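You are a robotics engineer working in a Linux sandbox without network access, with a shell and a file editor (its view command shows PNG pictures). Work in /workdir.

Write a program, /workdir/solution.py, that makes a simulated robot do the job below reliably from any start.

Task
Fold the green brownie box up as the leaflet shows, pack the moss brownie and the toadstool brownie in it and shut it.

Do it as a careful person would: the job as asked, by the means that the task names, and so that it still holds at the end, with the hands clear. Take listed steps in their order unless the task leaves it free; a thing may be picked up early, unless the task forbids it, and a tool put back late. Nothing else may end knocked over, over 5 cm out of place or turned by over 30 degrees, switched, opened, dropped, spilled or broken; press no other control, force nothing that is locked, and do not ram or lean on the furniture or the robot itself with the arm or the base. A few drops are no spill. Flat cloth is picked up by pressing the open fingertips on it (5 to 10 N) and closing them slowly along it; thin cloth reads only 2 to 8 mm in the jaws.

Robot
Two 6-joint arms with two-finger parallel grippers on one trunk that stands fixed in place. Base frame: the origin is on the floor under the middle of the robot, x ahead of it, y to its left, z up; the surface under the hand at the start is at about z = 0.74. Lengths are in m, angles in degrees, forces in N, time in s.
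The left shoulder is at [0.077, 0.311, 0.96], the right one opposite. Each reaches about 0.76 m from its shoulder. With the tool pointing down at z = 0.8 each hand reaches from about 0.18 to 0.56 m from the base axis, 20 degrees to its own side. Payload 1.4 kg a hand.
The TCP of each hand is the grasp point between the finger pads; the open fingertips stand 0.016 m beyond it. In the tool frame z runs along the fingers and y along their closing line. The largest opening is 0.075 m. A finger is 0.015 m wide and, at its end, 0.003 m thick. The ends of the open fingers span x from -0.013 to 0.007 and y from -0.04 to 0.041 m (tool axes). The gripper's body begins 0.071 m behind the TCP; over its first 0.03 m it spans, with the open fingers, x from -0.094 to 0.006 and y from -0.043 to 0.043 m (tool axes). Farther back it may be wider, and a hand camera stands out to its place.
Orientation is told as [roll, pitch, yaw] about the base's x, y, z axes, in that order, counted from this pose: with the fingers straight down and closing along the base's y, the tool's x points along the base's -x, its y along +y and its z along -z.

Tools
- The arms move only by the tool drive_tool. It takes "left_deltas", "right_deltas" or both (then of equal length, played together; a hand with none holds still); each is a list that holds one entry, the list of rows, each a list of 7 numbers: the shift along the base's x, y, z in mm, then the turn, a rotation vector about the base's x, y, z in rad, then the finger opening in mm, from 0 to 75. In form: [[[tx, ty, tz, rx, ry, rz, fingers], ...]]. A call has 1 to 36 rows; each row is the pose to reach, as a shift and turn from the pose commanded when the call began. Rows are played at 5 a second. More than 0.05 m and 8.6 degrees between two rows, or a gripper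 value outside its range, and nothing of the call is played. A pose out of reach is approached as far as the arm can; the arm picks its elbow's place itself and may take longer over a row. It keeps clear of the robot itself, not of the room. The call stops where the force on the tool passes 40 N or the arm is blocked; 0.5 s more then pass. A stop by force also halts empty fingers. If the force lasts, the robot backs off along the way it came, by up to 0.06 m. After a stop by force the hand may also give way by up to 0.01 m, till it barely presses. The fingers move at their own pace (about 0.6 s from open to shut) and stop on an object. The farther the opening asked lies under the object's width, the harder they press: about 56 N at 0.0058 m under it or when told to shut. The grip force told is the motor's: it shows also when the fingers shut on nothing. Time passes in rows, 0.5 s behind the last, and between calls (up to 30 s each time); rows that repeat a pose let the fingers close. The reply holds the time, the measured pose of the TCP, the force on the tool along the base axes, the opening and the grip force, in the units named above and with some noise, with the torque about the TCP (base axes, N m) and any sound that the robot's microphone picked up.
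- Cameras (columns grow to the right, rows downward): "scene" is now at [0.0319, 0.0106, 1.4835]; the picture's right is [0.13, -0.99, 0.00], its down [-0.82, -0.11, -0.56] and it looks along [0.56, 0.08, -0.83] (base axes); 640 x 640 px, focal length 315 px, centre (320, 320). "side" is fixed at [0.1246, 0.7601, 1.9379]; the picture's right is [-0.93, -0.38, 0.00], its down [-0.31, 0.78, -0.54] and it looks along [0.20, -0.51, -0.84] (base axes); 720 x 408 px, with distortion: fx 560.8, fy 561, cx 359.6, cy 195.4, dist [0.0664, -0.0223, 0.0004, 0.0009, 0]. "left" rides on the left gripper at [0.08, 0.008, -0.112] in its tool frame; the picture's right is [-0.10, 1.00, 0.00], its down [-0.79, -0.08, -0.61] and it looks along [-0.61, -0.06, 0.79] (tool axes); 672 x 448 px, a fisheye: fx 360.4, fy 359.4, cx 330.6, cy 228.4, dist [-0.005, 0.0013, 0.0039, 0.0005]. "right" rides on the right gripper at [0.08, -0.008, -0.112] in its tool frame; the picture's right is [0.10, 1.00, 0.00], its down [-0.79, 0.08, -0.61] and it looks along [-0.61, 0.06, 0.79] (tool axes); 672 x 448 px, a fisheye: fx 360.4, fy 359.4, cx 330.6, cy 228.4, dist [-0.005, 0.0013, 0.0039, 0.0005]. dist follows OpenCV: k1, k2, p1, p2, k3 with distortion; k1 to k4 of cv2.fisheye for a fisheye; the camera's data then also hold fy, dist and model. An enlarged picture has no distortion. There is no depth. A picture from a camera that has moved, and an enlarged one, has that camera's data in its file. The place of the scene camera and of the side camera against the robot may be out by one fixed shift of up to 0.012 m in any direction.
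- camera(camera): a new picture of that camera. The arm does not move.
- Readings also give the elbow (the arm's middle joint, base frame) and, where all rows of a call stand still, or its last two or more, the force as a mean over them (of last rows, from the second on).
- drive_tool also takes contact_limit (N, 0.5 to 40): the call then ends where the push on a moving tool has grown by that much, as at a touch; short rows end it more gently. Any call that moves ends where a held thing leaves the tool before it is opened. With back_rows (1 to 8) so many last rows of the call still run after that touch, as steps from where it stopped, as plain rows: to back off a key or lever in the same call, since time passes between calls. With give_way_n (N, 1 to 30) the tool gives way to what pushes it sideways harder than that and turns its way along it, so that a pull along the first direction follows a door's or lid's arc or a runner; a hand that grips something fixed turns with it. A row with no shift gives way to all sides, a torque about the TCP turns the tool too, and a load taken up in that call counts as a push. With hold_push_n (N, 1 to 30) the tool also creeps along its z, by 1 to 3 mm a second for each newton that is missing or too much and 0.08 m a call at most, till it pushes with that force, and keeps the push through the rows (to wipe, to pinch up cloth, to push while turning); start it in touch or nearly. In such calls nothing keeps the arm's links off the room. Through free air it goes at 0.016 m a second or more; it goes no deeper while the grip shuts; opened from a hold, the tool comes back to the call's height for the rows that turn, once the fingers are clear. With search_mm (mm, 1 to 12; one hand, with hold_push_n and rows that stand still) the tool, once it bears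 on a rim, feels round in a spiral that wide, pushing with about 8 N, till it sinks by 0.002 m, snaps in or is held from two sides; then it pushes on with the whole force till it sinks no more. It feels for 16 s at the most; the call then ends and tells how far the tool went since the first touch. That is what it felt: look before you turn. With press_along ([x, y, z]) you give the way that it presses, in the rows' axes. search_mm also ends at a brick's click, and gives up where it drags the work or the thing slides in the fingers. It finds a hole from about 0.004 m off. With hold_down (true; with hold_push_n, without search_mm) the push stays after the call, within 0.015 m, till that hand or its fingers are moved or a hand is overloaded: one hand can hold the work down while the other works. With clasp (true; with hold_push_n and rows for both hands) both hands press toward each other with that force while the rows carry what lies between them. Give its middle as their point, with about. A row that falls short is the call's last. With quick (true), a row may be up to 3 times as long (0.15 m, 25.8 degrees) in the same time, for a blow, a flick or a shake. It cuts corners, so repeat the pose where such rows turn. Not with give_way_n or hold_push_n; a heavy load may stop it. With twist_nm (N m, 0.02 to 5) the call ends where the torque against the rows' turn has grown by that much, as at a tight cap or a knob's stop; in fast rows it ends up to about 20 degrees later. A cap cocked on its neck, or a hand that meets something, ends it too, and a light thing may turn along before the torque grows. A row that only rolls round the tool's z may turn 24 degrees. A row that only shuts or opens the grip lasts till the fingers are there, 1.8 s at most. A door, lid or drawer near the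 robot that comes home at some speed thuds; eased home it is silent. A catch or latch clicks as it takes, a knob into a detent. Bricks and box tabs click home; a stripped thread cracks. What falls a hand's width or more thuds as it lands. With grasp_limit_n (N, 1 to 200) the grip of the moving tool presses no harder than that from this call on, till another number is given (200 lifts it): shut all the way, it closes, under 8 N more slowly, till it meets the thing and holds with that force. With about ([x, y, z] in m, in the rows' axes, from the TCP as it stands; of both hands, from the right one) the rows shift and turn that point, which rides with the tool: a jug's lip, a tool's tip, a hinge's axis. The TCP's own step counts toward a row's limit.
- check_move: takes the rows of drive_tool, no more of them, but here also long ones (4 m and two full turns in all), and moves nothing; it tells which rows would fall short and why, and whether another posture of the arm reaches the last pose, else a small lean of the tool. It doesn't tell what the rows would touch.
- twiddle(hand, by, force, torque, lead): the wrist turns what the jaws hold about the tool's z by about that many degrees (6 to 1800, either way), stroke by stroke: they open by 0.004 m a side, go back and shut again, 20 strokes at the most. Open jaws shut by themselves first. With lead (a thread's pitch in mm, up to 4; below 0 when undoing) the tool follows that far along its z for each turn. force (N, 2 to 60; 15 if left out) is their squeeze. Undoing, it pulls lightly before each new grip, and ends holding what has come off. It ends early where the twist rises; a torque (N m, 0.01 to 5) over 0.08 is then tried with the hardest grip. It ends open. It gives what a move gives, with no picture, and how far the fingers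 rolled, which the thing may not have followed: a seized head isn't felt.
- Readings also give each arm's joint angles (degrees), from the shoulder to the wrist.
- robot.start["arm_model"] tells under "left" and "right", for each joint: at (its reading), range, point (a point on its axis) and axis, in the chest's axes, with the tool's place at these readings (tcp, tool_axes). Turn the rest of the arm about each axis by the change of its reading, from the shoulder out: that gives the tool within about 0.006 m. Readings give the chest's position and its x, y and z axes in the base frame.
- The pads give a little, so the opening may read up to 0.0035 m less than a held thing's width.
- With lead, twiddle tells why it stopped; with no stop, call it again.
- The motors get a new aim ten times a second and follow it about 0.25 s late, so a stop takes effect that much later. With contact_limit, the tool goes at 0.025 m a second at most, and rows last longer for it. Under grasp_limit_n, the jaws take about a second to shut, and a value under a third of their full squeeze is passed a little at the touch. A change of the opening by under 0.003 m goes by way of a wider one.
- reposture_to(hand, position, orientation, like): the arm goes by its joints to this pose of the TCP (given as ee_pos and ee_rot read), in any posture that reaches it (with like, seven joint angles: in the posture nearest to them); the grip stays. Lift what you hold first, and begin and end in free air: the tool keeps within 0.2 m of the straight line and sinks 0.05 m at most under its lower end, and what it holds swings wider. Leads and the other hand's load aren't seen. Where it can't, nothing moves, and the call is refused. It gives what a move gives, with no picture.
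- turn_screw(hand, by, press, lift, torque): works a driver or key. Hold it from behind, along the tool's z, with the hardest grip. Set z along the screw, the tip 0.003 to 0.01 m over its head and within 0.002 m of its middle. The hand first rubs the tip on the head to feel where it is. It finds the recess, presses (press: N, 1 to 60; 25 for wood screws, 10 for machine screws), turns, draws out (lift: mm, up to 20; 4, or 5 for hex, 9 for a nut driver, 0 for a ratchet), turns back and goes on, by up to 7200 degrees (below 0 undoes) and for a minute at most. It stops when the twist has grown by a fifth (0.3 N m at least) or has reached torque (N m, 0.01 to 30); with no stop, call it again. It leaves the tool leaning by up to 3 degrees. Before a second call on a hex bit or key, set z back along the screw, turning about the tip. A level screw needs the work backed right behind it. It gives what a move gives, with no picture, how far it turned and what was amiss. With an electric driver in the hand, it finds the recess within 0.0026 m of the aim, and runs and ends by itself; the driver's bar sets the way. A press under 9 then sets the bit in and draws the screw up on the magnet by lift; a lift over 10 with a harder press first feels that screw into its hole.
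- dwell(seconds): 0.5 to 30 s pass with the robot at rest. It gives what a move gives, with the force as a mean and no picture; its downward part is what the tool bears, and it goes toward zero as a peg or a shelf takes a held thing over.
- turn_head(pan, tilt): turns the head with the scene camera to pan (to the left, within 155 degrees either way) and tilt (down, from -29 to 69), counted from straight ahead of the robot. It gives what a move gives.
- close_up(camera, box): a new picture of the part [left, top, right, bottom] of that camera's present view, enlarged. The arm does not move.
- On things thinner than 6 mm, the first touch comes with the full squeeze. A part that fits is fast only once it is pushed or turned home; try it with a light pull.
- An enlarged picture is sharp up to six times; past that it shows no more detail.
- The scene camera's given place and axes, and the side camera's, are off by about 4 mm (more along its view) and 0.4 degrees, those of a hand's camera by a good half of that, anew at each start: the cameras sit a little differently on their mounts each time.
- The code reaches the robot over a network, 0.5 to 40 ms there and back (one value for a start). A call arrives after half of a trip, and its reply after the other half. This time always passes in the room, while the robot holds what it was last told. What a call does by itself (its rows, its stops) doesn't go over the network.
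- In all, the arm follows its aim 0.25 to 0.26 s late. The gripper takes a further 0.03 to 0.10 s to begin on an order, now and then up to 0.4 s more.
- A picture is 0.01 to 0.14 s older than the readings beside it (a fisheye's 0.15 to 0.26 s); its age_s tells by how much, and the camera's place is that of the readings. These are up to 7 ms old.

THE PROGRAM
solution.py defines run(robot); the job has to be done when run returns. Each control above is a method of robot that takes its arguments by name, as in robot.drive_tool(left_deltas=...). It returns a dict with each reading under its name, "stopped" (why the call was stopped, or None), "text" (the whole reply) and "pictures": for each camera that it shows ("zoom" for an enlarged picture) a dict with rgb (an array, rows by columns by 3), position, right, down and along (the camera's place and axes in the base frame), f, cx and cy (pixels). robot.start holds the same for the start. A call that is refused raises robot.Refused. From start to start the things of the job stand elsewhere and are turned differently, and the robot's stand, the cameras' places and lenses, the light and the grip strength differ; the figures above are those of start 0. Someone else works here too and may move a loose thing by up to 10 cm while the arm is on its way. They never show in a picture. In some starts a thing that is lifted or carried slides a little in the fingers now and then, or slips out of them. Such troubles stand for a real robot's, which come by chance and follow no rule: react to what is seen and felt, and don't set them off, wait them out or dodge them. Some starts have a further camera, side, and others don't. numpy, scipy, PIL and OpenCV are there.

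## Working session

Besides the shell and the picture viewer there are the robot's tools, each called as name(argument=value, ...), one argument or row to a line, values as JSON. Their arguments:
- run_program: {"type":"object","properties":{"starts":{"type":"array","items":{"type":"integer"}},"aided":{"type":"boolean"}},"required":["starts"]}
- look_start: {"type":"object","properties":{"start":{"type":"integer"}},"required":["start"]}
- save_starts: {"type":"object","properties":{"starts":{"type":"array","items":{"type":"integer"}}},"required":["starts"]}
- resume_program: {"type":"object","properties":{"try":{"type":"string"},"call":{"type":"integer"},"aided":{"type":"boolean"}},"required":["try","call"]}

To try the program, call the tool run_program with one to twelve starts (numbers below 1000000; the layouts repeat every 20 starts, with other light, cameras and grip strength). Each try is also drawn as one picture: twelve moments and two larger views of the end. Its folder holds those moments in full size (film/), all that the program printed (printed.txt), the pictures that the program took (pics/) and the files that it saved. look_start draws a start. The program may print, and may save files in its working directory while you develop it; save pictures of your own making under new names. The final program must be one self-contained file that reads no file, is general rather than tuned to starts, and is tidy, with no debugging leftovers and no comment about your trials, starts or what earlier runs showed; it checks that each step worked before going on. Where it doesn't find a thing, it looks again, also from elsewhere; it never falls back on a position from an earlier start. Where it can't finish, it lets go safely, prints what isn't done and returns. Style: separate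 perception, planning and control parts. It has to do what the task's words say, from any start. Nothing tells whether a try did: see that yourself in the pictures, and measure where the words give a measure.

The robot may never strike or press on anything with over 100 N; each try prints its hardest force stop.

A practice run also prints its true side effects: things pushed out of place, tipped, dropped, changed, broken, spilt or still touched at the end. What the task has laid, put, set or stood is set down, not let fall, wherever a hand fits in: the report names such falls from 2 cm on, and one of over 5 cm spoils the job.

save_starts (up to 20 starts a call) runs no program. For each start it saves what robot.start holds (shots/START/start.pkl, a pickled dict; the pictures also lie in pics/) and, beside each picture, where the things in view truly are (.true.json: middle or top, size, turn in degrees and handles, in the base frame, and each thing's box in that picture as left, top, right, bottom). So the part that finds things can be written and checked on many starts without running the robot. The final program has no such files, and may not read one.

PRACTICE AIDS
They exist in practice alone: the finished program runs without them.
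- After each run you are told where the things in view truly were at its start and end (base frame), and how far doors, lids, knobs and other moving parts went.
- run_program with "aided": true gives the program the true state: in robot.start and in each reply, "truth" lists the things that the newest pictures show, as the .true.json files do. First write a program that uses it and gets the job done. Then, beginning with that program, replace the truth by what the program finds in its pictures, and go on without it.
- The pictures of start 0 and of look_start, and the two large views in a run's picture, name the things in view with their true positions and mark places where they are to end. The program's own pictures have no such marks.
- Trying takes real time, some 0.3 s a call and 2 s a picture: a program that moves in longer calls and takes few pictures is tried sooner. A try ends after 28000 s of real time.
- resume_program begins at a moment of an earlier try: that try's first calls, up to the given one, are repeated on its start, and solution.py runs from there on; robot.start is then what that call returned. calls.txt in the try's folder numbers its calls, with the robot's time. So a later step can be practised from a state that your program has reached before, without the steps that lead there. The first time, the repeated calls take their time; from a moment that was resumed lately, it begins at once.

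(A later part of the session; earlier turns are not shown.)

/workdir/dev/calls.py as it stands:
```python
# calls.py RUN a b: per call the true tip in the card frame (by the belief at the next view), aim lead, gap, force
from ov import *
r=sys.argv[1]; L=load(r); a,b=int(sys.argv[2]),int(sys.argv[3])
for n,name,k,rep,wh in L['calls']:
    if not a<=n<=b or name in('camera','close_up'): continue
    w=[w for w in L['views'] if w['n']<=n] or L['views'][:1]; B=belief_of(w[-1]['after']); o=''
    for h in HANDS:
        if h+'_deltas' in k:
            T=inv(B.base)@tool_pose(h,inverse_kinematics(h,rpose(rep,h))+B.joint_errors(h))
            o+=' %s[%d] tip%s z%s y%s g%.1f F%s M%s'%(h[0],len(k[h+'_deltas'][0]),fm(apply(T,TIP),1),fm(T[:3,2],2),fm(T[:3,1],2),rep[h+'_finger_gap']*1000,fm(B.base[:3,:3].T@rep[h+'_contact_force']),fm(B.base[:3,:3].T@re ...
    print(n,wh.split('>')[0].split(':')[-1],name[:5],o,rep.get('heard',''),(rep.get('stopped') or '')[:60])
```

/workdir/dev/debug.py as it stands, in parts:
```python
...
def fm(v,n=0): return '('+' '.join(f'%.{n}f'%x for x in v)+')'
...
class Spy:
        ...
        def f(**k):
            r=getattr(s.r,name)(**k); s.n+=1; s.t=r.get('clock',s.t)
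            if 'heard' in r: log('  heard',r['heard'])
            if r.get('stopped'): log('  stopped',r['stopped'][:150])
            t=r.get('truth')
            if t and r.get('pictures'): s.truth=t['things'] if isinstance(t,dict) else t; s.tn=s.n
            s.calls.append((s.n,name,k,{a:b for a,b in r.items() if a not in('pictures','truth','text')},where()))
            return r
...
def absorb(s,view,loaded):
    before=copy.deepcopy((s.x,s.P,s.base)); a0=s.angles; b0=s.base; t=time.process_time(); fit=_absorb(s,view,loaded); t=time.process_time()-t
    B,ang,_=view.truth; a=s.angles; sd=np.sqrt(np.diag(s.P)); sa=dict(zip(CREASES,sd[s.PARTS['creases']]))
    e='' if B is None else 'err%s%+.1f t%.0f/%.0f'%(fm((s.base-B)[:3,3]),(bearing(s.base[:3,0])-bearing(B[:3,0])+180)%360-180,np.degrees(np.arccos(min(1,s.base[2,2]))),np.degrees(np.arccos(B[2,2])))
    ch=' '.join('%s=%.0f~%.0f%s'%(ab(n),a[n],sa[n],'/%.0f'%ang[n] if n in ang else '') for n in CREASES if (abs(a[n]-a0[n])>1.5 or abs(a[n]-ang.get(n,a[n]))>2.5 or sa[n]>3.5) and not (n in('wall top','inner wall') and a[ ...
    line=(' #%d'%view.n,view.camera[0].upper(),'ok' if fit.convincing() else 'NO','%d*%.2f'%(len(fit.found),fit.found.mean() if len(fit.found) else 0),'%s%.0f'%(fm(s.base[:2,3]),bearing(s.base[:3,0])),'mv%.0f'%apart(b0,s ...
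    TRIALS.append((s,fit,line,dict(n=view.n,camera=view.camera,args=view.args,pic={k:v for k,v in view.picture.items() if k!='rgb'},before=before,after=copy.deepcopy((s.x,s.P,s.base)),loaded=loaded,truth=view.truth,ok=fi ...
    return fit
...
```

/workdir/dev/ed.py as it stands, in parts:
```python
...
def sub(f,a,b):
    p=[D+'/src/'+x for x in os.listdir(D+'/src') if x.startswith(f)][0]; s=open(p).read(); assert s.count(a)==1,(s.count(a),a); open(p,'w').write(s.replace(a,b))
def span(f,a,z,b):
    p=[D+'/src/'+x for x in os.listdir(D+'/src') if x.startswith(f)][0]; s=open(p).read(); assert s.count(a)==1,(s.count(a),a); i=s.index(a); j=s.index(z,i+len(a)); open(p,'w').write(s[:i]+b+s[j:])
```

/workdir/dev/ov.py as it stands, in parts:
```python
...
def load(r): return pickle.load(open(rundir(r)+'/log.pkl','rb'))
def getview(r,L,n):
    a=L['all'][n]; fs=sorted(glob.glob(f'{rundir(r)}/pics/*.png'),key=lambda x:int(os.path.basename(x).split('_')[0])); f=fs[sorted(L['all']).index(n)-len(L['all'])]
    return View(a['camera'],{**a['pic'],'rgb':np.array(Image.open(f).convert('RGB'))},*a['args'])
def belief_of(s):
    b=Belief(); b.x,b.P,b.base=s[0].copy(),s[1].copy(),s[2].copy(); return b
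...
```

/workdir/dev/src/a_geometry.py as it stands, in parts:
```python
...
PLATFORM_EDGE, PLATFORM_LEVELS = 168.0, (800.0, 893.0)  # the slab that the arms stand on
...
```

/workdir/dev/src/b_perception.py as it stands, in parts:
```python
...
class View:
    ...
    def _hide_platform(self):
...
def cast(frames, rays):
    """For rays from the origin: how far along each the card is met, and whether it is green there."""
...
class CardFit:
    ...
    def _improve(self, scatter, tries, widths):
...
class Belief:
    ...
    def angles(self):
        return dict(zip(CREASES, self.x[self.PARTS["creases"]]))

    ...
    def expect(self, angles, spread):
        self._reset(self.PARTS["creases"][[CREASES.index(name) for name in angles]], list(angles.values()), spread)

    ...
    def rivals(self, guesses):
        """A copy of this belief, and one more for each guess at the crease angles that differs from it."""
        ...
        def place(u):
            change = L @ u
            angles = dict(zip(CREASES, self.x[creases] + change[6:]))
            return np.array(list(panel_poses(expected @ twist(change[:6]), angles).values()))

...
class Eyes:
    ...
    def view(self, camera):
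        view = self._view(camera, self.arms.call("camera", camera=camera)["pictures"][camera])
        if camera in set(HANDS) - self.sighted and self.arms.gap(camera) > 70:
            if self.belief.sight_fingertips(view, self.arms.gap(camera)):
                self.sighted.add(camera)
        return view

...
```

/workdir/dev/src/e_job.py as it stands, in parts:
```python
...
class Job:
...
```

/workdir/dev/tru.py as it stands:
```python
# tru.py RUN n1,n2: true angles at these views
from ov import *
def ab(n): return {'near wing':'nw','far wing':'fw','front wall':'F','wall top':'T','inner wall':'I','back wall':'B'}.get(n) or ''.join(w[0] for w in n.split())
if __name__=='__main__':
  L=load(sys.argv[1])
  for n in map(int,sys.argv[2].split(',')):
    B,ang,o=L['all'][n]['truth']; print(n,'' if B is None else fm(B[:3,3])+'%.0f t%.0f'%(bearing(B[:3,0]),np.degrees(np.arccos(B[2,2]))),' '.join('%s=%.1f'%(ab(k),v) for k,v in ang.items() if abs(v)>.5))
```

```bash
cd /workdir/dev; python3 - <<'E'
from ov import *
for r in sorted(glob.glob('../runs/05[23]_*')):
    L=load(os.path.basename(r)); last={}
    for n,a in sorted(L['all'].items()):
        for t in a['things']:
            if t['name'].startswith('green') or t['name'].endswith('brownie') or 'centre' not in t: continue
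            c=np.array(t['centre'])*1000
            if t['name'] in last and np.linalg.norm(c-last[t['name']][1])>3 and ('rack' in t['name'] or 'board' in t['name'] or 'leaflet' in t['name']): print(os.path.basename(r),t['name'],last[t['name']][0],'->',n,fm(last[t['name']][1]),fm(c))
            last[t['name']]=(n,c)
E
python3 calls.py 053_start117 176 181 | cut -c1-200; sed -n 1,140p src/b_perception.py
```

```text
052_start1 brownie box leaflet 20 -> 103 (631 -328 873) (646 -331 873)
052_start16 marble brownie board 399 -> 427 (517 127 744) (517 147 744)
053_start117 fir drying rack 185 -> 379 (458 360 749) (460 324 749)
176 1284 drive  r[3] tip(81.3 103.7 97.6) z(0.14 -0.01 -0.99) y(0.99 0.01 0.14) g25.4 F(-0 -1 -3) M(0.14 -0.04 0.01)  
177 1284 drive  l[5] tip(12.1 181.2 -5.3) z(0.05 -0.66 -0.75) y(-0.06 0.75 -0.66) g0.0 F(-6 4 22) M(-0.08 -0.03 0.06)  
178 1284 drive  l[3] tip(13.5 172.6 3.4) z(0.05 -0.68 -0.73) y(-0.05 0.73 -0.68) g23.8 F(-4 2 23) M(0.06 0.11 0.05)  
179 1284 drive  l[3] tip(2.4 215.9 5.6) z(0.07 -0.63 -0.77) y(-0.03 0.77 -0.63) g24.4 F(6 -5 6) M(-0.23 0.11 0.08)  
180 1284 drive  r[23] tip(-77.8 -239.6 177.2) z(0.04 0.06 -1.00) y(-0.10 0.99 0.05) g75.0 F(6 -2 1) M(-0.10 -0.00 -0.10)  
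181 1284 drive  l[20] tip(-214.0 684.0 89.7) z(-0.05 0.25 -0.97) y(-0.12 0.96 0.25) g75.0 F(5 3 -0) M(-0.13 -0.03 0.05)  


# ===================================================== perception =====================================================

def sample(image, pixels):
    grid = np.float32(np.clip(pixels, -9, 9999)).reshape(len(pixels), -1, 2)
    return cv2.remap(image, grid, None, cv2.INTER_LINEAR).reshape(pixels.shape[:-1] + image.shape[2:])


class View:
    """A picture with its camera's model, its hues, and the part of it that the robot doesn't hide."""

    def __init__(self, camera, picture, tools, gaps, tint=None):
        self.camera, self.picture, self.tool = camera, picture, tools.get(camera)
        self.frame = pose(np.column_stack([picture[k] for k in ("right", "down", "along")]),
                          1000 * np.asarray(picture["position"]))
        rgb = cv2.GaussianBlur(picture["rgb"].astype(np.float32), (0, 0), 0.8) + 3
        hues = np.log(rgb[..., 1:2] / rgb[..., ::2])  # green over red, green over blue
        self.tint = self._tint(hues) if tint is None else tint
        self.hues = hues - self.tint
        self.green = np.clip(self.hues[..., 0] / 0.2, 0, 1)
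        self.clear = np.zeros(self.green.shape, np.uint8)
        self.clear[3:-3, 3:-3] = 1
        for hand in HANDS:
            solids = arm_solids(hand, tools[hand], gaps[hand])
            self._hide(*((solids[:9], 3) if hand == camera else (solids, 12)))
        self._hide_platform()

    def pixels(self, points):
        """Where points given in the camera's frame show."""
        p, depth = self.picture, points[..., 2:]
        if p.get("model") == "fisheye":
            radius = np.linalg.norm(points[..., :2], axis=-1, keepdims=True) + 1e-9
            angle = np.arctan2(radius, depth)
            depth = radius / (angle * np.polyval([*p["dist"][::-1], 1], np.minimum(angle, 1.4) ** 2))
        return points[..., :2] / np.maximum(depth, 1e-3) * [p["f"], p.get("fy", p["f"])] + [p["cx"], p["cy"]]

    def _tint(self, hues):
        """The colour cast, read off the robot's own grey parts."""
        across = np.linspace(-1, 1, 25)
        if self.tool is None:
            points = block(100 + 35 * across, 150 * across, PLATFORM_LEVELS[1:])
        else:
            points = apply(self.tool, block(-15 + 15 * across, 35 * across, (-71,)))
        return np.median(sample(hues, self.pixels(apply(inv(self.frame), points))), axis=0)

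    def _hide(self, solids, margin):
        for solid in solids:
            points = apply(inv(self.frame), solid)
            points = points[points[:, 2] > 15]
            if len(points) > 2:
                grown = self.pixels(points[:, None] + margin * block((-1, 1), (-1, 1), (0,))).reshape(-1, 2)
                cv2.fillConvexPoly(self.clear, cv2.convexHull(np.int32(np.clip(grown, -5000, 5000))), 0)

    def _hide_platform(self):
        p, eye = self.picture, self.frame[:3, 3]
        across = np.float32((np.dstack(np.indices(self.clear.shape)[::-1]) - [p["cx"], p["cy"]]) / p["f"])
        angle = np.linalg.norm(across, axis=2) * (p.get("model") == "fisheye") + 1e-6
        rays = np.dstack([across, angle / np.tan(angle)]) @ self.frame[:3, :3].T
        for z in PLATFORM_LEVELS:
            distance = (z - eye[2]) / (rays[..., 2] + 1e-9)
            self.clear[(distance > 0) & (eye[0] + distance * rays[..., 0] < PLATFORM_EDGE + 10)] = 0


def best_match(view, frame, likeness, centre, reach, step, shapes):
    """Slides shapes over a level plane, by up to `reach` from the centre, to where the picture is most like them.

    frame is the camera's pose, likeness runs from 0 to 1 over the picture, and shapes maps a yaw to polygons round
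    the origin. Gives the share of the best shape that is borne out, and its pose."""
    size = int(max(np.abs(p).max() for polygons in shapes.values() for p in polygons) / step) + 6
    offsets = step * np.arange(-int(reach / step) - size, int(reach / step) + size + 1)
    grid = centre + np.dstack([*np.meshgrid(offsets, offsets), np.zeros((len(offsets),) * 2)])
    evidence = sample(np.float32((2 * likeness - 1) * view.clear), view.pixels(apply(inv(frame), grid)))
    best = (-np.inf, None)
    for yaw, polygons in shapes.items():
        fine = np.zeros((8 * size + 4,) * 2, np.uint8)
        for polygon in polygons:
            cv2.fillPoly(fine, [np.int32(64 * (polygon / step + size) + 24)], 1, shift=4)
        inside, grown = (cv2.resize(np.float32(m), None, fx=0.25, fy=0.25, interpolation=cv2.INTER_AREA)
                         for m in (fine, cv2.distanceTransform(1 - fine, cv2.DIST_L2, 5) < 14))
        scores = cv2.matchTemplate(evidence, 2 * inside - grown, cv2.TM_CCORR) / grown.sum()
        _, score, _, (column, row) = cv2.minMaxLoc(scores)
        if score > best[0]:
            best = (score, pose(turn(Z, yaw), grid[row + size, column + size]))
    return best


def match_card(view, frame, base, angles, reach, yaws):
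    """Searches the table round the base's pose for the card's silhouette."""
    eye, shapes = frame[:3, 3], {}
    for yaw in bearing(base[:3, 0]) + np.asarray(yaws):
        outlines = panel_outlines(on_table(*base[:2, 3], yaw), angles)
        shapes[yaw] = [(eye + (p - eye) * (eye[2] - TABLE) / (eye[2] - p[:, 2:]))[:, :2] - base[:2, 3] for p in outlines]
    likeness = view.green * (view.hues[..., 1] < 0.55)
    return best_match(view, frame, likeness, flattened(base)[:3, 3], reach, 5, shapes)


def match_brownie(view, frame, name, top, reach, step, yaws):
    """Searches round the point `top` for a brownie's icing; the pose's x runs along its short side."""
    over_red, over_blue = np.moveaxis(view.hues, 2, 0)
    if name == "moss brownie":
        likeness = np.clip((over_blue - 0.28) / 0.2, 0, 1) * np.clip(1 - np.abs(over_red - 0.13) / 0.2, 0, 0.5) * 2
    else:
        dots = int(view.picture["f"] * 9 / np.linalg.norm(frame[:3, 3] - top)) | 1
        likeness = cv2.morphologyEx(np.clip((-over_red - 0.35) / 0.25, 0, 1) * (over_blue < 0.3), cv2.MORPH_CLOSE,
                                    cv2.getStructuringElement(cv2.MORPH_ELLIPSE, (dots, dots)))
    corners = np.array([(-1, -1), (1, -1), (1, 1), (-1, 1)]) * BROWNIE[:2] / 2
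    shapes = {yaw: [corners @ turn(Z, yaw)[:2, :2].T] for yaw in yaws}
    return best_match(view, frame, likeness, np.asarray(top, float), reach, step, shapes)


def match_fingertip(view, corners, way):
    """By how many pixels a finger's outline shows off these corners (in the tool's frame), and how clearly."""
    corners = view.pixels(apply(inv(view.frame) @ view.tool, corners))
    pixels = np.vstack([np.linspace(a, b, 9)[1:-1] for a, b in zip(corners, corners[1:])])
    along = np.repeat(np.diff(corners, axis=0), 7, axis=0)
    normals = along[:, ::-1] * [way, -way] / np.linalg.norm(along, axis=1, keepdims=True)
    light = np.sqrt(cv2.GaussianBlur(np.float32(view.picture["rgb"][..., 1]), (0, 0), 1))
    offsets = block(np.arange(-20, 20.1, 0.5), np.arange(-20, 20.1, 0.5), (0,))[:, :2]
    slopes = sample(np.dstack(np.gradient(light)[::-1]), pixels + offsets[:, None])
    scores = np.sqrt(np.maximum(0, (slopes * normals).sum(2))).mean(1)
    return offsets[scores.argmax()], scores.max()


def card_solids():
    """Per panel its bounding planes and which of them are green rather than a cut rim; points along all edges."""
    planes, green = np.zeros((len(PANELS), 10, 4)), np.ones((len(PANELS), 10), bool)
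    planes[..., 3], edges = -1, []
    for k, (name, (_, _, _, outline)) in enumerate(PANELS.items()):
        sides = ConvexHull(outline).equations
        creases = [(*way, offset) for n, (parent, way, offset, _) in PANELS.items() if parent and name in (n, parent)]
        planes[k, :2 + len(sides)] = [(0, 0, 1, -CARD), (0, 0, -1, 0), *np.insert(sides, 2, 0, axis=1)]
        green[k, 2:2 + len(sides)] = [any(np.allclose(side * [s, s, -s], c) for c in creases for s in (1, -1))
                                      for side in sides]
        for a, b in zip(np.array(outline), np.roll(outline, -1, 0)):
            length = np.linalg.norm(b - a)
            count = int(length / 4.5)
            edges += [(k, *(a + (b - a) * (i + 0.5) / count), z, *(b - a) / length, 0)
                      for i in range(count) for z in (0, CARD)]
    edges = np.array(edges)
```

```bash
cd /workdir/dev; awk '/== fold the far wing/{p=1} p' ../runs/053_start115/log.txt | grep -v rivals | head -64 | cut -c1-200; sed -n '/^class Eyes/,$p' src/b_perception.py
```

```text
243 427s == fold the far wing up
245 433s   jaws left 35.3->8.7 (0,25)
245 433s look fold_wing:1576>hold_tray:1532>take_tray:1508 l g9 F(4 -2 3)
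247 434s  #247 L ok 208*0.91 (392 -115)-5 mv1 err(-4 0 -0)-0.6 t0/0 
249 441s look fold_wing:1586>take_lid_part:1551 l g9 F(-9 1 5)
252 442s  #251 S ok 380*0.97 (411 -94)-34 mv6 err(-5 -0 2)-0.5 t44/44 B=-2~1
252 442s  #252 L ok 199*0.86 (413 -95)-35 mv3 err(-3 -1 -1)-0.6 t44/44 
253 444s look fold_wing:1586>take_lid_part:1553 l g9 F(-9 0 6)
255 445s  #255 R ok 76*0.80 (413 -95)-35 mv0 err(-3 -1 -1)-0.6 t44/44 
258 449s   jaws right 50.5->1.5 (0,200)
264 483s   jaws right 1.5->29.6 (30,None)
265 485s look fold_wing:1603>leave_lid_part:1561 l g9 F(5 -4 4)
268 486s  #267 S ok 373*0.96 (400 -105)-35 mv2 err(-4 1 1)-1.1 t14/14 f=-5~1/-7 fw=91~2/93
268 486s  #268 R ok 333*0.80 (401 -105)-35 mv0 err(-4 1 0)-1.2 t14/14 
269 488s =>  F=90 T=78 I=98 B=40 f=-5 ns=92 nfe=90 nbe=90 fs=91 fw=92 ffe=90 fbe=89
269 488s == fold the near wing up
271 493s look fold_wing:1586>take_lid_part:1551 l g9 F(1 -0 6)
274 494s  #273 S ok 349*0.95 (403 -104)-35 mv1 err(-4 0 -0)-0.7 t18/18 
274 494s  #274 L ok 217*0.93 (403 -104)-35 mv1 err(-4 -0 -1)-0.7 t19/18 
275 495s look fold_wing:1586>take_lid_part:1553 l g9 F(0 -0 7)
277 496s  #277 R ok 114*0.68 (403 -104)-35 mv0 err(-4 1 -1)-0.8 t19/18 
280 501s   jaws right 49.8->1.9 (0,200)
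284 524s   jaws right 1.9->30.0 (30,None)
285 525s look fold_wing:1603>leave_lid_part:1561 l g9 F(-5 3 4)
288 526s  #287 S ok 226*0.79 (402 -107)-35 mv1 err(-3 1 -1)-1.2 t20/19 f=-5~9/-0 nw=0~9/94 fw=92~9
288 526s  #288 R ok 428*0.81 (402 -106)-35 mv1 err(-3 1 -1)-1.1 t20/19 f=0~1/-0 nw=0~9/94
289 529s =>  F=90 T=78 I=98 B=40 ns=92 nfe=90 nbe=90 fs=91 fw=91 ffe=90 fbe=89
289 529s == fold the near wing up
291 533s look fold_wing:1586>take_lid_part:1551 l g9 F(6 -4 2)
294 534s  #293 S ok 352*0.89 (402 -106)-35 mv1 err(-3 1 -1)-0.8 t19/19 nw=0~9/94
294 534s  #294 L ok 210*0.90 (401 -106)-35 mv0 err(-3 1 -0)-1.0 t20/19 nw=0~9/94
295 536s look fold_wing:1586>take_lid_part:1553 l g9 F(6 -4 2)
297 537s  #297 R NO 123*0.41 (401 -106)-35 mv0 err(-3 0 -0)-1.0 t20/19 nw=0~9/94
298 537s  #298 S ok 346*0.90 (401 -106)-35 mv0 err(-3 0 -0)-0.9 t20/19 nw=0~9/94
298 537s  #297 R NO 123*0.42 (401 -106)-35 mv0 err(-3 0 -0)-0.9 t20/19 nw=0~9/94
301 542s   jaws right 49.8->0.0 (0,200)
301 542s !! <run_path>.Stumble: the right jaws closed to 0.0 mm ['fold_wing:1586', 'take_lid_part:1556', 'grasp:1255']
303 545s   jaws right 0.0->25.1 (25,None)
307 550s   jaws left 8.7->24.7 (25,None)
310 561s look recover:1293 
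314 562s  #312 S ok 442*0.84 (399 -109)-35 mv1 err(-4 1 1)-0.8 t0/0 B=37~2 f=-2~3/-0 nw=0~13
314 562s  #313 L NO 150*0.72 (399 -109)-35 mv0 err(-4 1 1)-0.8 t0/0 nw=0~13
314 562s  #314 R ok 304*0.79 (399 -110)-35 mv1 err(-4 0 1)-1.0 t0/0 nw=0~13
314 562s =>  F=90 T=76 I=98 B=38 ns=92 nfe=90 nbe=90 fs=91 fw=92 ffe=90 fbe=89
314 562s == fold the near wing up
315 569s look fold_wing:1576>hold_tray:1531>restore_tray:1524>take_tray:1504>approach:1231 
317 570s  #317 L ok 282*0.95 (399 -110)-35 mv1 err(-4 0 0)-1.1 t0/0 nw=0~13
319 575s   jaws left 35.7->8.7 (0,25)
319 575s look fold_wing:1576>hold_tray:1531>restore_tray:1524>take_tray:1508 l g9 F(3 -4 3)
321 576s  #321 L ok 234*0.91 (400 -109)-35 mv1 err(-3 -0 -0)-0.9 t0/0 nw=0~13
324 581s   jaws left 8.7->29.6 (30,None)
325 582s look fold_wing:1576>hold_tray:1531>restore_tray:1527 
328 583s  #327 L ok 312*0.96 (406 -103)-3 mv2 err(-5 -0 1)-1.5 t0/0 nw=0~13
328 583s  #328 S ok 354*0.77 (407 -103)-3 mv1 err(-4 -0 1)-1.4 t0/0 nw=0~13
330 588s   jaws left 35.7->8.7 (0,25)
330 588s look fold_wing:1576>hold_tray:1532>take_tray:1508 l g9 F(-2 2 3)
332 589s  #332 L ok 231*0.93 (406 -107)-4 mv4 err(-5 -1 -1)-1.6 t0/0 nw=0~13
334 597s look fold_wing:1586>take_lid_part:1551 l g9 F(-8 5 5)
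337 598s  #336 S ok 360*0.89 (408 -103)-34 mv1 err(-3 0 -1)-1.2 t21/21 nw=0~13/94
337 598s  #337 L ok 220*0.93 (408 -103)-34 mv0 err(-4 -0 -1)-1.3 t21/21 nw=0~13/94
338 600s look fold_wing:1586>take_lid_part:1553 l g9 F(-8 3 5)
340 601s  #340 R NO 117*0.47 (408 -103)-34 mv0 err(-3 -0 -1)-1.3 t21/21 nw=0~13/94
341 601s  #341 S ok 368*0.89 (408 -103)-34 mv0 err(-3 0 -1)-1.3 t21/21 nw=0~13/94
341 601s  #340 R NO 119*0.30 (408 -103)-34 mv0 err(-3 0 -1)-1.3 t21/21 nw=0~13/94
class Eyes:
    """Takes pictures and keeps the belief up to date with them."""
    HEAD = dict(pan=-3, tilt=62)
    TABLE_MIDDLE = on_table(430, -50, 0)

    def __init__(self, arms, belief):
        self.arms, self.belief, self.overview = arms, belief, None
        self.sighted = set()  # hands whose cameras have seen their own fingertips
        self.doubts = []      # the angles that creases would have if the step in hand had gone wrong

    def _view(self, camera, picture, tint=None):
        return View(camera, picture, {h: self.arms.read(h) for h in HANDS}, {h: self.arms.gap(h) for h in HANDS}, tint)

    def view(self, camera):
        view = self._view(camera, self.arms.call("camera", camera=camera)["pictures"][camera])
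        if camera in set(HANDS) - self.sighted and self.arms.gap(camera) > 70:
            if self.belief.sight_fingertips(view, self.arms.gap(camera)):
                self.sighted.add(camera)
        return view

    def face(self, pan=0):
        """Turns the head, so far from its usual place, and takes the whole scene."""
        self.arms.call("turn_head", pan=self.HEAD["pan"] + pan, tilt=self.HEAD["tilt"])
        self.arms.wait(0.5)
        self.overview = self.view("scene")
        return self.overview

    def close_up(self, points, margin=22):
        pixels = self.overview.pixels(apply(inv(self.overview.frame), points))
        size = np.array(self.overview.green.shape[::-1])
        half = min(max(60, np.ptp(pixels, axis=0).max() / 2 + margin), size.min() / 2)
        middle = np.clip((pixels.min(0) + pixels.max(0)) / 2, half, size - half)
        box = [int(edge) for edge in (*middle - half, *middle + half)]
        reply = self.arms.call("close_up", camera="scene", box=box)
        return self._view("scene", reply["pictures"]["zoom"], self.overview.tint)

    def _card_view(self, camera, belief):
        if camera == "scene":
            return self.close_up(np.vstack(panel_outlines(belief.base, belief.angles)))
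        return self.view(camera)

    def _likeliest(self, rivals, views):
        """The rival that explains the views best once it has learned from them, and its fits; the first is favoured."""
        trials = [(twin, [twin.absorb(view, view.tool is not None and self.arms.loaded(view.camera)) for view in views])
                  for twin in copy.deepcopy(rivals)]
        scores = [sum(fit.score for fit in fits if len(fit.found)) for _, fits in trials]
        return trials[np.argmax(np.add(scores, 2 * np.eye(len(scores))[0]))]

    def _settle(self, rivals, views):
        winner, fits = self._likeliest(rivals, views)
        if not any(fit.convincing() for fit in fits) or any(fit.contrary() for fit in fits):
            return False
        self.belief.adopt(winner)
        return True

    def _search(self, rivals, overview, near, reach, swing, views=()):
        shares, yaws = [], range(-swing, swing + 1, 4)
        for rival in rivals:
            share, base = match_card(overview, rival.camera(overview), near, rival.angles, reach, yaws)
            rival.put(base, 10, 4)
            shares.append(share)
        return max(shares) > 0.2 and self._settle(rivals, [self._card_view("scene", rivals[np.argmax(shares)]), *views])

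    def look(self, *cameras, guesses=()):
        """Measures the card with these cameras, and searches for it if it isn't where it should be.

        guesses are other angles that its creases may have."""
        self.arms.wait(0.5)  # a picture is older than the readings beside it
        views = [self._card_view(camera, self.belief) for camera in cameras]
        rivals = self.belief.rivals([*guesses, *self.doubts])
        if self._settle(rivals, views):
            return
        if "scene" not in cameras and self._settle(rivals, [self._card_view("scene", self.belief), *views]):
            return
        level, views = self.belief.base[2, 2] > 0.99, [view for view in views if view.tool is not None]
        if not (level and self._search(rivals, self.view("scene"), self.belief.base, 140, 40, views)):
            raise Stumble("the card doesn't look as it should")

    def find_card(self):
        """Searches the whole table, with the hands out of the way."""
        for pan in (0, -25, 25):
            if self._search(self.belief.rivals(self.doubts), self.face(pan), self.TABLE_MIDDLE, 350, 180):
                return self.face() if pan else None
        raise Stumble("the card isn't to be seen")

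    def find_brownie(self, name):
        """Searches the whole table; gives the pose of the middle of the brownie's underside."""
        top = self.TABLE_MIDDLE[:3, 3] + [0, 120, BOARD + BROWNIE[2]]
        for pan in (0, 30, -25):
            view = self.face(pan)
            share, found = match_brownie(view, self.belief.camera(view), name, top, 400, 4, range(0, 180, 10))
            found = self.measure_brownie(self.close_up(found[None, :3, 3]), name, found) if share > 0.25 else None
            if found is not None:
                break
        if pan:
            self.face()
        if found is None:
            raise Stumble(f"the {name} isn't to be seen")
        return found

    def measure_brownie(self, view, name, near, reach=40):
        """The brownie's pose from a close picture, or None; it lies on the board, in the tray or on the table."""
        frame, yaw = self.belief.camera(view), bearing(near[:3, 0])
        share, found = match_brownie(view, frame, name, [*near[:2, 3], TABLE + BOARD + BROWNIE[2]], reach, 2,
                                     yaw + np.arange(-30, 31, 5))
        around = apply(found, block((-37, 37), range(-30, 31, 5), (-BROWNIE[2],)))
        pixels = view.pixels(apply(inv(frame), around))
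        over_red, over_blue = sample(view.hues, pixels)[sample(view.clear, pixels) > 0].T
        if share < 0.3 or not len(over_red):
            return None
        grey = np.mean((np.abs(over_red) < 0.08) & (np.abs(over_blue) < 0.12))
        ground = TABLE + (CARD if in_tray(self.belief.base, found) else BOARD if grey > 0.3 else 0)
        _, found = match_brownie(view, frame, name, [*found[:2, 3], ground + BROWNIE[2]], 14, 1,
                                 bearing(found[:3, 0]) + np.arange(-4, 4.1))
        return shift(0, 0, -BROWNIE[2]) @ found
```

```bash
cd /workdir/dev; grep -E '^(288|294|298|314) .*rivals' ../runs/053_start115/log.txt; sed -n '/^def card_solids/,/^class Eyes/p' src/b_perception.py | sed -n '19,400p'; python3 ov.py 053_start115 287,288,293,312 4 480
```

```text
288 526s   rivals 33 [38] OTHER
314 562s   rivals [43] 20 40 

PLANES, GREEN_PLANES, EDGE_PANEL, EDGE_POINTS, EDGE_TANGENTS = card_solids()


def cast(frames, rays):
    """For rays from the origin: how far along each the card is met, and whether it is green there."""
    normals = PLANES[..., :3] @ frames[:, :3, :3].transpose(0, 2, 1)
    heights = PLANES[..., 3] - (normals @ frames[:, :3, 3:])[..., 0]
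    rates = np.float32(normals) @ np.float32(rays.T)
    rates[rates == 0] = 1e-9
    crossings = -np.float32(heights)[..., None] / rates
    entries = np.where(rates < 0, crossings, np.float32(-np.inf))
    depth = entries.max(1)
    depth[(depth < 0) | (depth > np.where(rates > 0, crossings, np.float32(np.inf)).min(1))] = np.inf
    panel, ray = depth.argmin(0), np.arange(len(rays))
    depth = depth[panel, ray]
    return depth, GREEN_PLANES[panel, entries[panel, :, ray].argmax(1)] & np.isfinite(depth)


def green_borders(view, frames):
    """Points of the card's edges where the picture should pass from green to something else.

    frames are the panels' poses in the camera's frame. Gives panel numbers, points, pixels and outward normals."""
    R = frames[EDGE_PANEL, :3, :3]
    points = (R @ EDGE_POINTS[..., None])[..., 0] + frames[EDGE_PANEL, :3, 3]
    tangents = (R @ EDGE_TANGENTS[..., None])[..., 0]
    pixels = view.pixels(points)
    along = view.pixels(points + tangents) - pixels
    stretch, distance = np.linalg.norm(along, axis=1), np.linalg.norm(points, axis=1)
    keep = (points[:, 2] > 10) & (sample(view.clear, pixels) > 0) & (stretch * distance > 0.15 * view.picture["f"])
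    panel, points, pixels, distance = EDGE_PANEL[keep], points[keep], pixels[keep], distance[keep]
    aside = np.cross(tangents[keep], points)
    aside *= (1.3 * distance / view.picture["f"] / np.linalg.norm(aside, axis=1))[:, None]
    depth, green = (np.split(a, 3) for a in cast(frames, np.vstack([points, points + aside, points - aside])))
    normals = (along[keep] / stretch[keep, None])[:, ::-1] * [1, -1]
    normals *= np.where((((view.pixels(points + aside) - pixels) * normals).sum(1) > 0) == green[2], 1, -1)[:, None]
    keep = (green[1] != green[2]) & (depth[0] > 1 - 2 / distance)
    return panel[keep], points[keep], pixels[keep], normals[keep]


class CardFit:
    """Fits the card to the green borders of one picture, from a first guess of the unknowns x.

    place(x) gives the panels' poses in the camera's frame; the unknowns are scaled to be standard normal."""
    SHARE = 6.0     # so many neighbouring edge points count as one measurement
    CLUTTER = 0.15  # strength of a border that is as likely chance as not
    INSET = 0.7     # pixels by which the border shows inside the card

    def __init__(self, view, place, guess):
        self.view, self.place, self.x = view, place, np.array(guess, float)
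        self.slope = np.float32(np.dstack(np.gradient(view.green)[::-1]) * view.clear[..., None])
        self.covariance, self.found, self.score = np.eye(len(guess)), np.zeros(0, bool), -np.inf
        for scatter, tries, widths in ((1.0, 50, (10, 5, 2.5)), (0.35, 20, (5, 2.5, 1.5)), (0, 1, (2.5, 1.5))):
            self._improve(scatter, tries, widths)

    def _improve(self, scatter, tries, widths):
        frames = self.place(self.x)
        panel, points, pixels, normals = green_borders(self.view, frames)
        if len(panel) < 10:
            self.found, self.score = np.zeros(0, bool), -np.inf
            return
        J = np.zeros((len(panel), len(self.x)))
        for k, nudge in enumerate(0.01 * np.eye(len(self.x))):
            change = (self.place(self.x + nudge) @ np.linalg.inv(frames))[panel]
            moved = (change[:, :3, :3] @ points[..., None])[..., 0] + change[:, :3, 3]
            J[:, k] = ((self.view.pixels(moved) - pixels) * normals).sum(1) / 0.01
        reach = int(min(110, 12 + 2.5 * scatter * np.percentile(np.linalg.norm(J, axis=1), 90)))
        offsets = np.arange(-reach, reach + 1) - self.INSET
        slope = sample(self.slope, pixels[:, None] + offsets[:, None] * normals[:, None])
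        drop = np.maximum(0, -(slope * normals[:, None]).sum(2))
        drop *= (drop / (np.linalg.norm(slope, axis=2) + 1e-6)) ** 6
        steps = np.random.default_rng(0).normal(size=(tries, len(self.x)))
        steps *= scatter * np.sqrt(np.linspace(0, 1.5, tries))[:, None]
        rows = np.arange(len(J))
        for width in widths:
            mass = gaussian_filter1d(drop, width, mode="constant") * width * np.sqrt(2 * np.pi)
            pull = width ** 2 * np.gradient(np.log(mass + 1e-4), axis=1)
            for _ in range(5):
                moved = steps @ J.T
                index = np.clip(np.rint(moved), -reach, reach).astype(int)
                support = np.minimum(mass[rows, index + reach], 1) * (np.abs(moved) < reach)
                weights = support / (support + self.CLUTTER) / (self.SHARE * width ** 2)
                normal = (J.T * weights[:, None]) @ J + np.eye(len(self.x))
                target = (weights * (index + pull[rows, index + reach])) @ J - self.x
                steps = np.linalg.solve(normal, target[..., None])[..., 0]
        scores = np.log((support + self.CLUTTER) / (3 * self.CLUTTER)).sum(1) / self.SHARE
        scores -= ((self.x + steps) ** 2).sum(1) / 2
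        best = scores.argmax()
        self.x, self.covariance = self.x + steps[best], np.linalg.inv(normal[best])
        self.found, self.score = support[best] > 0.3, scores[best]

    def convincing(self):
        return self.found.sum() >= 25 and self.found.mean() > 0.55 and self.score > 0

    def contrary(self):
        return len(self.found) >= 80 and self.found.mean() < 0.42


class Belief:
    """The card's place and crease angles and the errors of the arms and cameras, in one Kalman filter."""
    PARTS = {"left": np.arange(12), "right": np.arange(12, 24), "scene": np.arange(24, 30), "slack": np.arange(30, 36),
             "card": np.arange(36, 42), "creases": np.arange(42, 42 + len(CREASES))}
    ARM = [0.8, 1.2, 1.5, 2.2, 1.5, 2.2, 1.8, 1.8, 3.2, 0.25, 0.25, 0.25]  # six joints, then the camera's mount
    DRIFT = np.array([0.05, 0.07, 0.12, 0.12, 0.06, 0.06])          # of the joints' errors, from picture to picture
    SLACK = np.array([0.6, 0.6, 0.6, 0.15, 0.15, 0.15])             # what else moves a camera in a single picture

    def __init__(self):
        spreads = [*self.ARM, *self.ARM, 7, 7, 8, 0.4, 0.4, 0.4, *np.zeros(12), *np.full(len(CREASES), 0.3)]
        self.x, self.P, self.base = np.zeros(len(spreads)), np.diag(np.square(spreads)), None

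    @property
    def angles(self):
        return dict(zip(CREASES, self.x[self.PARTS["creases"]]))

    def joint_errors(self, hand):
        return self.x[self.PARTS[hand][:6]]

    def put(self, base, slide, swing, lean=0.3):
        """The card is now at this pose, give or take so many millimetres, degrees of yaw and degrees of tilt."""
        self.base = base
        self._reset(self.PARTS["card"], 0, [slide, slide, 1.3 * lean, lean, lean, swing])

    def stir(self, slide, swing, lean=0.3):
        """The card lies on the table and may have slid."""
        self.base, card = flattened(self.base), self.PARTS["card"]
        self._reset(card[2:5], 0, [1.3 * lean, lean, lean])
        self.P[card, card] += np.square([slide, slide, 0, 0, 0, swing])

    def expect(self, angles, spread):
        self._reset(self.PARTS["creases"][[CREASES.index(name) for name in angles]], list(angles.values()), spread)

    def loosen(self, names, spread):
        index = self.PARTS["creases"][[CREASES.index(name) for name in names]]
        self.P[index, index] += spread ** 2

    def rivals(self, guesses):
        """A copy of this belief, and one more for each guess at the crease angles that differs from it."""
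        twins = [copy.deepcopy(self)]
        for guess in guesses:
            if all(any(abs(angle - twin.angles[name]) > 14 for name, angle in guess.items()) for twin in twins):
                twins.append(copy.deepcopy(self))
                twins[-1].expect(guess, 9)
        return twins

    def adopt(self, rival):
        self.x, self.P, self.base = rival.x, rival.P, rival.base

    def _reset(self, index, mean, spread):
        self.P[index, :] = self.P[:, index] = 0
        self.P[index, index], self.x[index] = np.square(spread), mean

    def camera(self, view, x=None):
        """Where the view's camera truly is."""
        x = self.x if x is None else x
        errors, slack = x[self.PARTS[view.camera]], x[self.PARTS["slack"]]
        if view.tool is None:
            return twist(errors + slack * [1, 1, 1, 0, 0, 0], view.frame[:3, 3]) @ view.frame
        tool = tool_pose(view.camera, inverse_kinematics(view.camera, view.tool) + errors[:6])
        return twist(slack, tool[:3, 3]) @ tool @ inv(view.tool) @ view.frame @ twist(errors[6:])

    def sight_fingertips(self, view, gap):
        """Learns how a hand's camera sits on its mount from where the open fingertips show; tells if they did."""
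        def shown(errors):
            camera = inv(view.tool) @ view.frame @ twist(errors)
            return view.pixels(apply(inv(camera), [corners[2] for corners in fingers])).ravel()

        fingers = [(FINGER_END + gap / 2 * Y) * [1, way, 1] for way in (-1, 1)]
        offsets, scores = zip(*(match_fingertip(view, corners, way) for corners, way in zip(fingers, (-1, 1))))
        if min(scores) < 0.6 or abs(offsets[0][1] - offsets[1][1]) > 5:
            return False
        mount, H = self.PARTS[view.camera][6:], np.zeros((4, len(self.x)))
        H[:, mount] = np.transpose([shown(0.01 * e) - shown(0 * e) for e in np.eye(6)]) / 0.01
        gain = self.P @ H.T @ np.linalg.inv(H @ self.P @ H.T + 0.6 ** 2 * np.eye(4))
        self._correct(gain @ (np.ravel(offsets) - H @ self.x), gain @ H @ self.P)
        return True

    def _correct(self, change, certainty):
        self.x += change
        self.P -= certainty
        if self.base is not None:
            self.base = self.base @ twist(self.x[self.PARTS["card"]])
        self.x[self.PARTS["card"]] = self.x[self.PARTS["slack"]] = 0

    def absorb(self, view, loaded):
        """Learns from a picture if the card can be fitted to it; gives the fit."""
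        card, creases = self.PARTS["card"], self.PARTS["creases"]
        self._reset(self.PARTS["slack"], 0, self.SLACK * (4 if loaded else 1))
        if view.tool is not None:
            joints = self.PARTS[view.camera][:6]
            self.P[joints, joints] += self.DRIFT ** 2

        def seen(x):
            return inv(self.camera(view, x)) @ self.base @ twist(x[card])

        def place(u):
            change = L @ u
            angles = dict(zip(CREASES, self.x[creases] + change[6:]))
            return np.array(list(panel_poses(expected @ twist(change[:6]), angles).values()))

        expected, A = seen(self.x), np.zeros((6 + len(creases), len(self.x)))
        A[6:, creases] = np.eye(len(creases))
        for k in (*self.PARTS[view.camera], *self.PARTS["slack"], *card):
            D = inv(expected) @ seen(self.x + 0.01 * np.eye(len(self.x))[k])
            A[:6, k] = np.r_[D[:3, 3], np.degrees(rotvec(D[:3, :3]))] / 0.01
        L = np.linalg.cholesky(A @ self.P @ A.T + 1e-4 * np.eye(len(A)))
        scatter = np.random.default_rng(1).normal(size=(2, len(A)))
        fit = max((CardFit(view, place, jump) for jump in (np.zeros(len(A)), *scatter, *-scatter)),
                  key=lambda candidate: candidate.score)
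        if fit.convincing():
            gain = np.linalg.solve(L, A @ self.P).T
            self._correct(gain @ fit.x, gain @ (np.eye(len(A)) - fit.covariance) @ gain.T)
        return fit


class Eyes:
```

View /workdir/tmp/m.png

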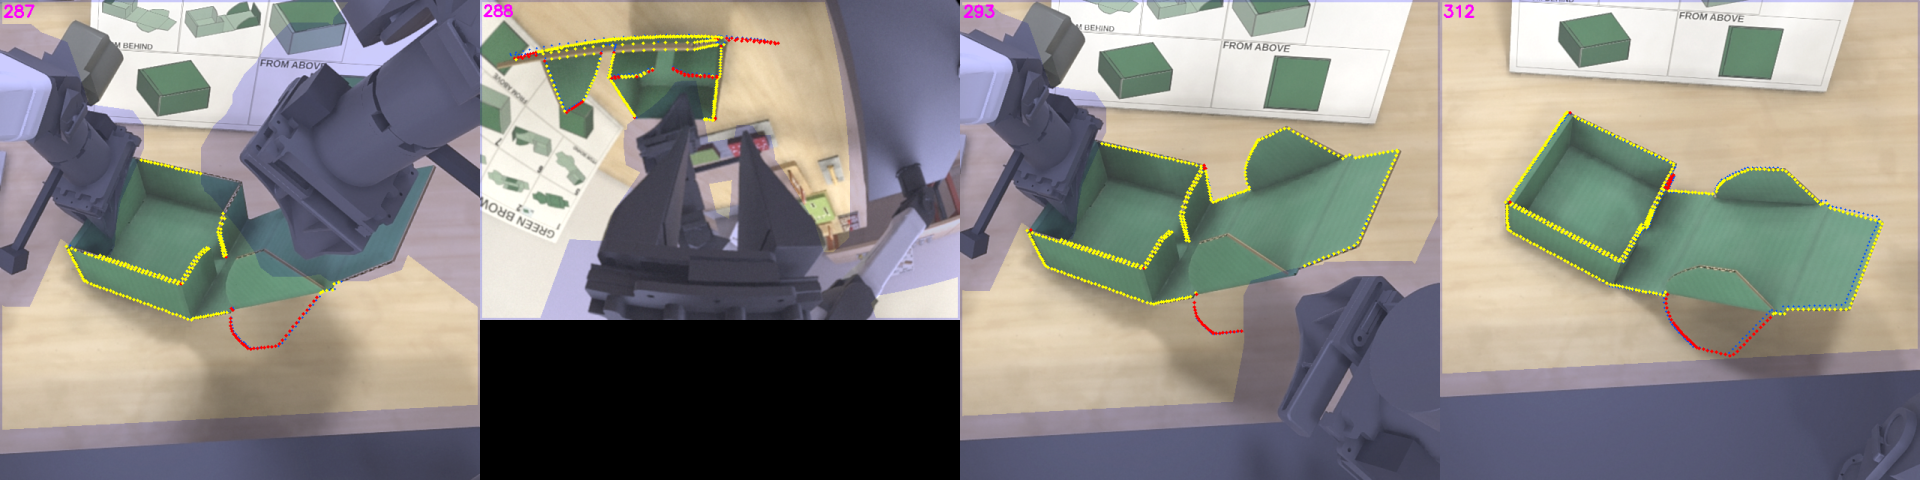

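```bash
cd /workdir/dev; cat ed.py; cat v2.py; cat t14.py; nproc
```

```text
import os
D=os.path.dirname(os.path.abspath(__file__))
def sub(f,a,b):
    p=[D+'/src/'+x for x in os.listdir(D+'/src') if x.startswith(f)][0]; s=open(p).read(); assert s.count(a)==1,(s.count(a),a); open(p,'w').write(s.replace(a,b))
def span(f,a,z,b):
    p=[D+'/src/'+x for x in os.listdir(D+'/src') if x.startswith(f)][0]; s=open(p).read(); assert s.count(a)==1,(s.count(a),a); i=s.index(a); j=s.index(z,i+len(a)); open(p,'w').write(s[:i]+b+s[j:])
import os, pickle, glob, time, json, sys
from PIL import Image
D=os.path.dirname(os.path.abspath(__file__))
for f in sorted(glob.glob(D+'/src/*.py')): exec(compile(open(f).read(),f,'exec'))
def fm(v,n=0): return '('+' '.join(f'%.{n}f'%x for x in v)+')'
def sheet(ims,cols,w):
    ims=[cv2.resize(I,(w,w*I.shape[0]//I.shape[1]),interpolation=cv2.INTER_AREA) for I in ims]; h=max(I.shape[0] for I in ims)
    M=np.zeros((h*((len(ims)+cols-1)//cols),w*cols,3),np.uint8)
    for k,I in enumerate(ims): M[k//cols*h:k//cols*h+I.shape[0],k%cols*w:k%cols*w+w]=I
    cv2.imwrite('/workdir/tmp/m.png',M[...,::-1])
def rpose(r,h): return pose(Rotation.from_euler("xyz",r[h+"_ee_rot"],degrees=True).as_matrix()@TOOL_DOWN,1000*np.array(r[h+"_ee_pos"]))
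def truth(s):
    T={}
    for f in glob.glob(f'{D}/../shots/{s}/pics/*.true.json'):
        j=json.load(open(f)); j=j['things'] if isinstance(j,dict) else j
        for t in j: T[t['name']]=t
    return T
# t14.py RUN n1,n2 'guesses': replay a look with rivals
from tru import *
r=sys.argv[1]; L=load(r); ns=list(map(int,sys.argv[2].split(','))); G=eval(sys.argv[3]) if len(sys.argv)>3 else []
w=[w for w in L['views'] if w['n']==ns[0]][0]; b=belief_of(w['before']); views=[getview(r,L,n) for n in ns]
for t in b.rivals(G):
    fits=[t.absorb(v,False) for v in views]
    print(r,' '.join('%d*%.2f %.0f'%(len(f.found),f.found.mean() if len(f.found) else 0,f.score) for f in fits),'|',' '.join('%s=%.0f'%(ab(k),a) for k,a in t.angles.items() if any(k in g for g in G)))
2
```

```bash
cd /workdir/dev; cat > p1.py <<'E'
from ed import *
sub('b','''        self.clear[3:-3, 3:-3] = 1
''','''        self.clear[3:-3, 3:-3] = 1
        self.rays = self._rays()
''')
span('b','    def _hide_platform(self):','        for z in PLATFORM_LEVELS:','''    def _hide_platform(self):
        rays, eye = self.rays @ self.frame[:3, :3].T, self.frame[:3, 3]
''')
sub('b','''    def _tint(self, hues):''','''    def _rays(self):
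        p = self.picture
        across = np.float32((np.dstack(np.indices(self.clear.shape)[::-1]) - [p["cx"], p["cy"]]) / p["f"])
        angle = np.linalg.norm(across, axis=2) * (p.get("model") == "fisheye") + 1e-6
        return np.dstack([across, angle / np.tan(angle)])

    def _tint(self, hues):''')
sub('b','''    def convincing(self):''','''    def _clashes(self):
        """At how many points of a coarse grid the picture and the fitted card differ in being green."""
        grid = (slice(None, None, len(self.view.clear) // 50),) * 2
        clear = self.view.clear[grid] > 0
        return np.abs(self.view.green[grid][clear] - cast(self.place(self.x), self.view.rays[grid][clear])[1]).sum()

    def convincing(self):''')
sub('b','''            self._improve(scatter, tries, widths)
''','''            self._improve(scatter, tries, widths)
        self.clashes = self._clashes()
        self.merit = max(self.score, -30) - self.CLASH * self.clashes
''')
sub('b','''    INSET = 0.7 ''','''    CLASH = 0.2     # score lost for a point inside or outside the card that has the wrong colour
    INSET = 0.7 ''')
E
python3 p1.py
cat > t17.py <<'E'
# t17.py RUN..: margins of the right hypothesis over the wrong one at the looks just before and after a fold
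from tru import *
from multiprocessing import Pool
GOAL={'side':92,'ear':90,'wing':93,'flap':56}
def one(r):
    L=load(r); out=[]; st=sorted(L['states']); looks=[]
    for w in L['views']:
        if looks and looks[-1][-1]['where']==w['where'] and w['n']-looks[-1][-1]['n']<=2 and w['camera'] not in [x['camera'] for x in looks[-1]]: looks[-1].append(w)
        else: looks.append([w])
    for lk in looks:
        s=[n for n in st if n<lk[0]['n']]
        if not s: continue
        name=L['states'][s[-1]]['name']; m=re.match(r'fold the (.*) (up|in)',name)
        if not m or m.group(1).split()[-1] not in KINDS: continue
        c=m.group(1); t=[w['truth'][1][c] for w in lk if c in w['truth'][1]]; b=belief_of(lk[0]['before']); kind=c.split()[-1]
        if not t or lk is not [l for l in looks if l[0]['n']>s[-1] and not any(s[-1]<n<l[0]['n'] for n in st)][-1]: continue
        before={k:a for k,a in belief_of((lambda d:(d['x'],d['P'],d['base']))(L['states'][s[-1]]['belief'])).angles.items() if k==c or (kind in('wing','flap') and k in Job.LID)}
        if abs(t[0]-GOAL[kind])>14: continue
        if abs(b.angles[c]-t[0])>14: b.expect({c:GOAL[kind]},6)
        views=[getview(r,L,w['n']) for w in lk]; res=[]
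        for tw in b.rivals([before]):
            fits=[tw.absorb(v,False) for v in views]; res.append((sum(f.score for f in fits if len(f.found)),sum(f.clashes for f in fits)))
        if len(res)==2: out.append('%s %d %s %s  score %+.0f clashes %+.0f (%.0f)'%(r,lk[0]['n'],ab(c),''.join(w['camera'][0] for w in lk),res[0][0]-res[1][0],res[1][1]-res[0][1],res[0][1]))
    return out
KINDS=sys.argv[1].split(',')
with Pool(2) as p:
    for o in p.map(one,sys.argv[2:]): print('\n'.join(o))
E
export OMP_NUM_THREADS=1 OPENBLAS_NUM_THREADS=1; time python3 t17.py wing,flap,ear,side 053_start115 053_start103 053_start119 053_start110 053_start114 053_start102 | sort -k3,3 | cut -c10-
```

```text
102 324 f sr  score +16 clashes +227 (215)
103 324 f sr  score +13 clashes +197 (171)
110 309 f sr  score +16 clashes +197 (163)
114 294 f sr  score +16 clashes +206 (242)
115 539 f sr  score +13 clashes +220 (253)
119 295 f sr  score +12 clashes +231 (235)
102 201 fbe r  score +4 clashes +18 (69)
103 202 fbe r  score +3 clashes +23 (35)
110 185 fbe r  score +4 clashes +21 (74)
114 170 fbe r  score +3 clashes +15 (120)
115 184 fbe r  score +4 clashes +19 (68)
119 171 fbe r  score +3 clashes +16 (112)
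102 189 ffe r  score +3 clashes +31 (37)
103 190 ffe r  score +4 clashes +25 (28)
110 173 ffe r  score +4 clashes +23 (53)
114 158 ffe r  score +4 clashes +24 (66)
115 172 ffe r  score +4 clashes +24 (97)
119 159 ffe r  score +4 clashes +25 (116)
102 125 fs rs  score +24 clashes +284 (289)
103 128 fs rs  score +30 clashes +294 (203)
110 112 fs rs  score +32 clashes +285 (202)
114 96 fs rs  score +27 clashes +281 (309)
115 108 fs rs  score +26 clashes +280 (240)
119 97 fs rs  score +27 clashes +266 (67)
102 284 fw sr  score +56 clashes +361 (265)
103 285 fw sr  score +75 clashes +475 (295)
110 269 fw sr  score +64 clashes +404 (163)
114 253 fw sr  score +53 clashes +371 (260)
115 267 fw sr  score +54 clashes +318 (324)
119 255 fw sr  score +52 clashes +368 (167)
102 213 nbe r  score +6 clashes +19 (67)
103 214 nbe r  score +7 clashes +22 (42)
110 197 nbe r  score +7 clashes +26 (78)
114 182 nbe r  score +6 clashes +21 (106)
115 196 nbe r  score +6 clashes +23 (55)
119 183 nbe r  score +6 clashes +24 (84)
102 177 nfe r  score +8 clashes +37 (44)
103 178 nfe r  score +8 clashes +38 (43)
110 161 nfe r  score +7 clashes +33 (42)
114 146 nfe r  score +8 clashes +34 (46)
115 160 nfe r  score +7 clashes +38 (62)
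119 147 nfe r  score +6 clashes +30 (104)
102 153 ns ls  score +46 clashes +312 (118)
103 155 ns ls  score +49 clashes +310 (101)
110 138 ns ls  score +51 clashes +337 (63)
114 124 ns ls  score +49 clashes +344 (124)
115 136 ns ls  score +55 clashes +329 (174)
119 124 ns ls  score +54 clashes +366 (178)
102 304 nw sr  score +19 clashes +46 (206)
103 305 nw sr  score +18 clashes +41 (199)
110 290 nw sr  score +14 clashes +42 (172)
114 273 nw sr  score +19 clashes +44 (212)
115 287 nw sr  score +18 clashes +41 (241)
115 519 nw sr  score +2 clashes +2 (229)
119 275 nw sr  score +16 clashes +42 (80)
real	0m30.807s
user	0m58.661s
sys	0m0.557s
```

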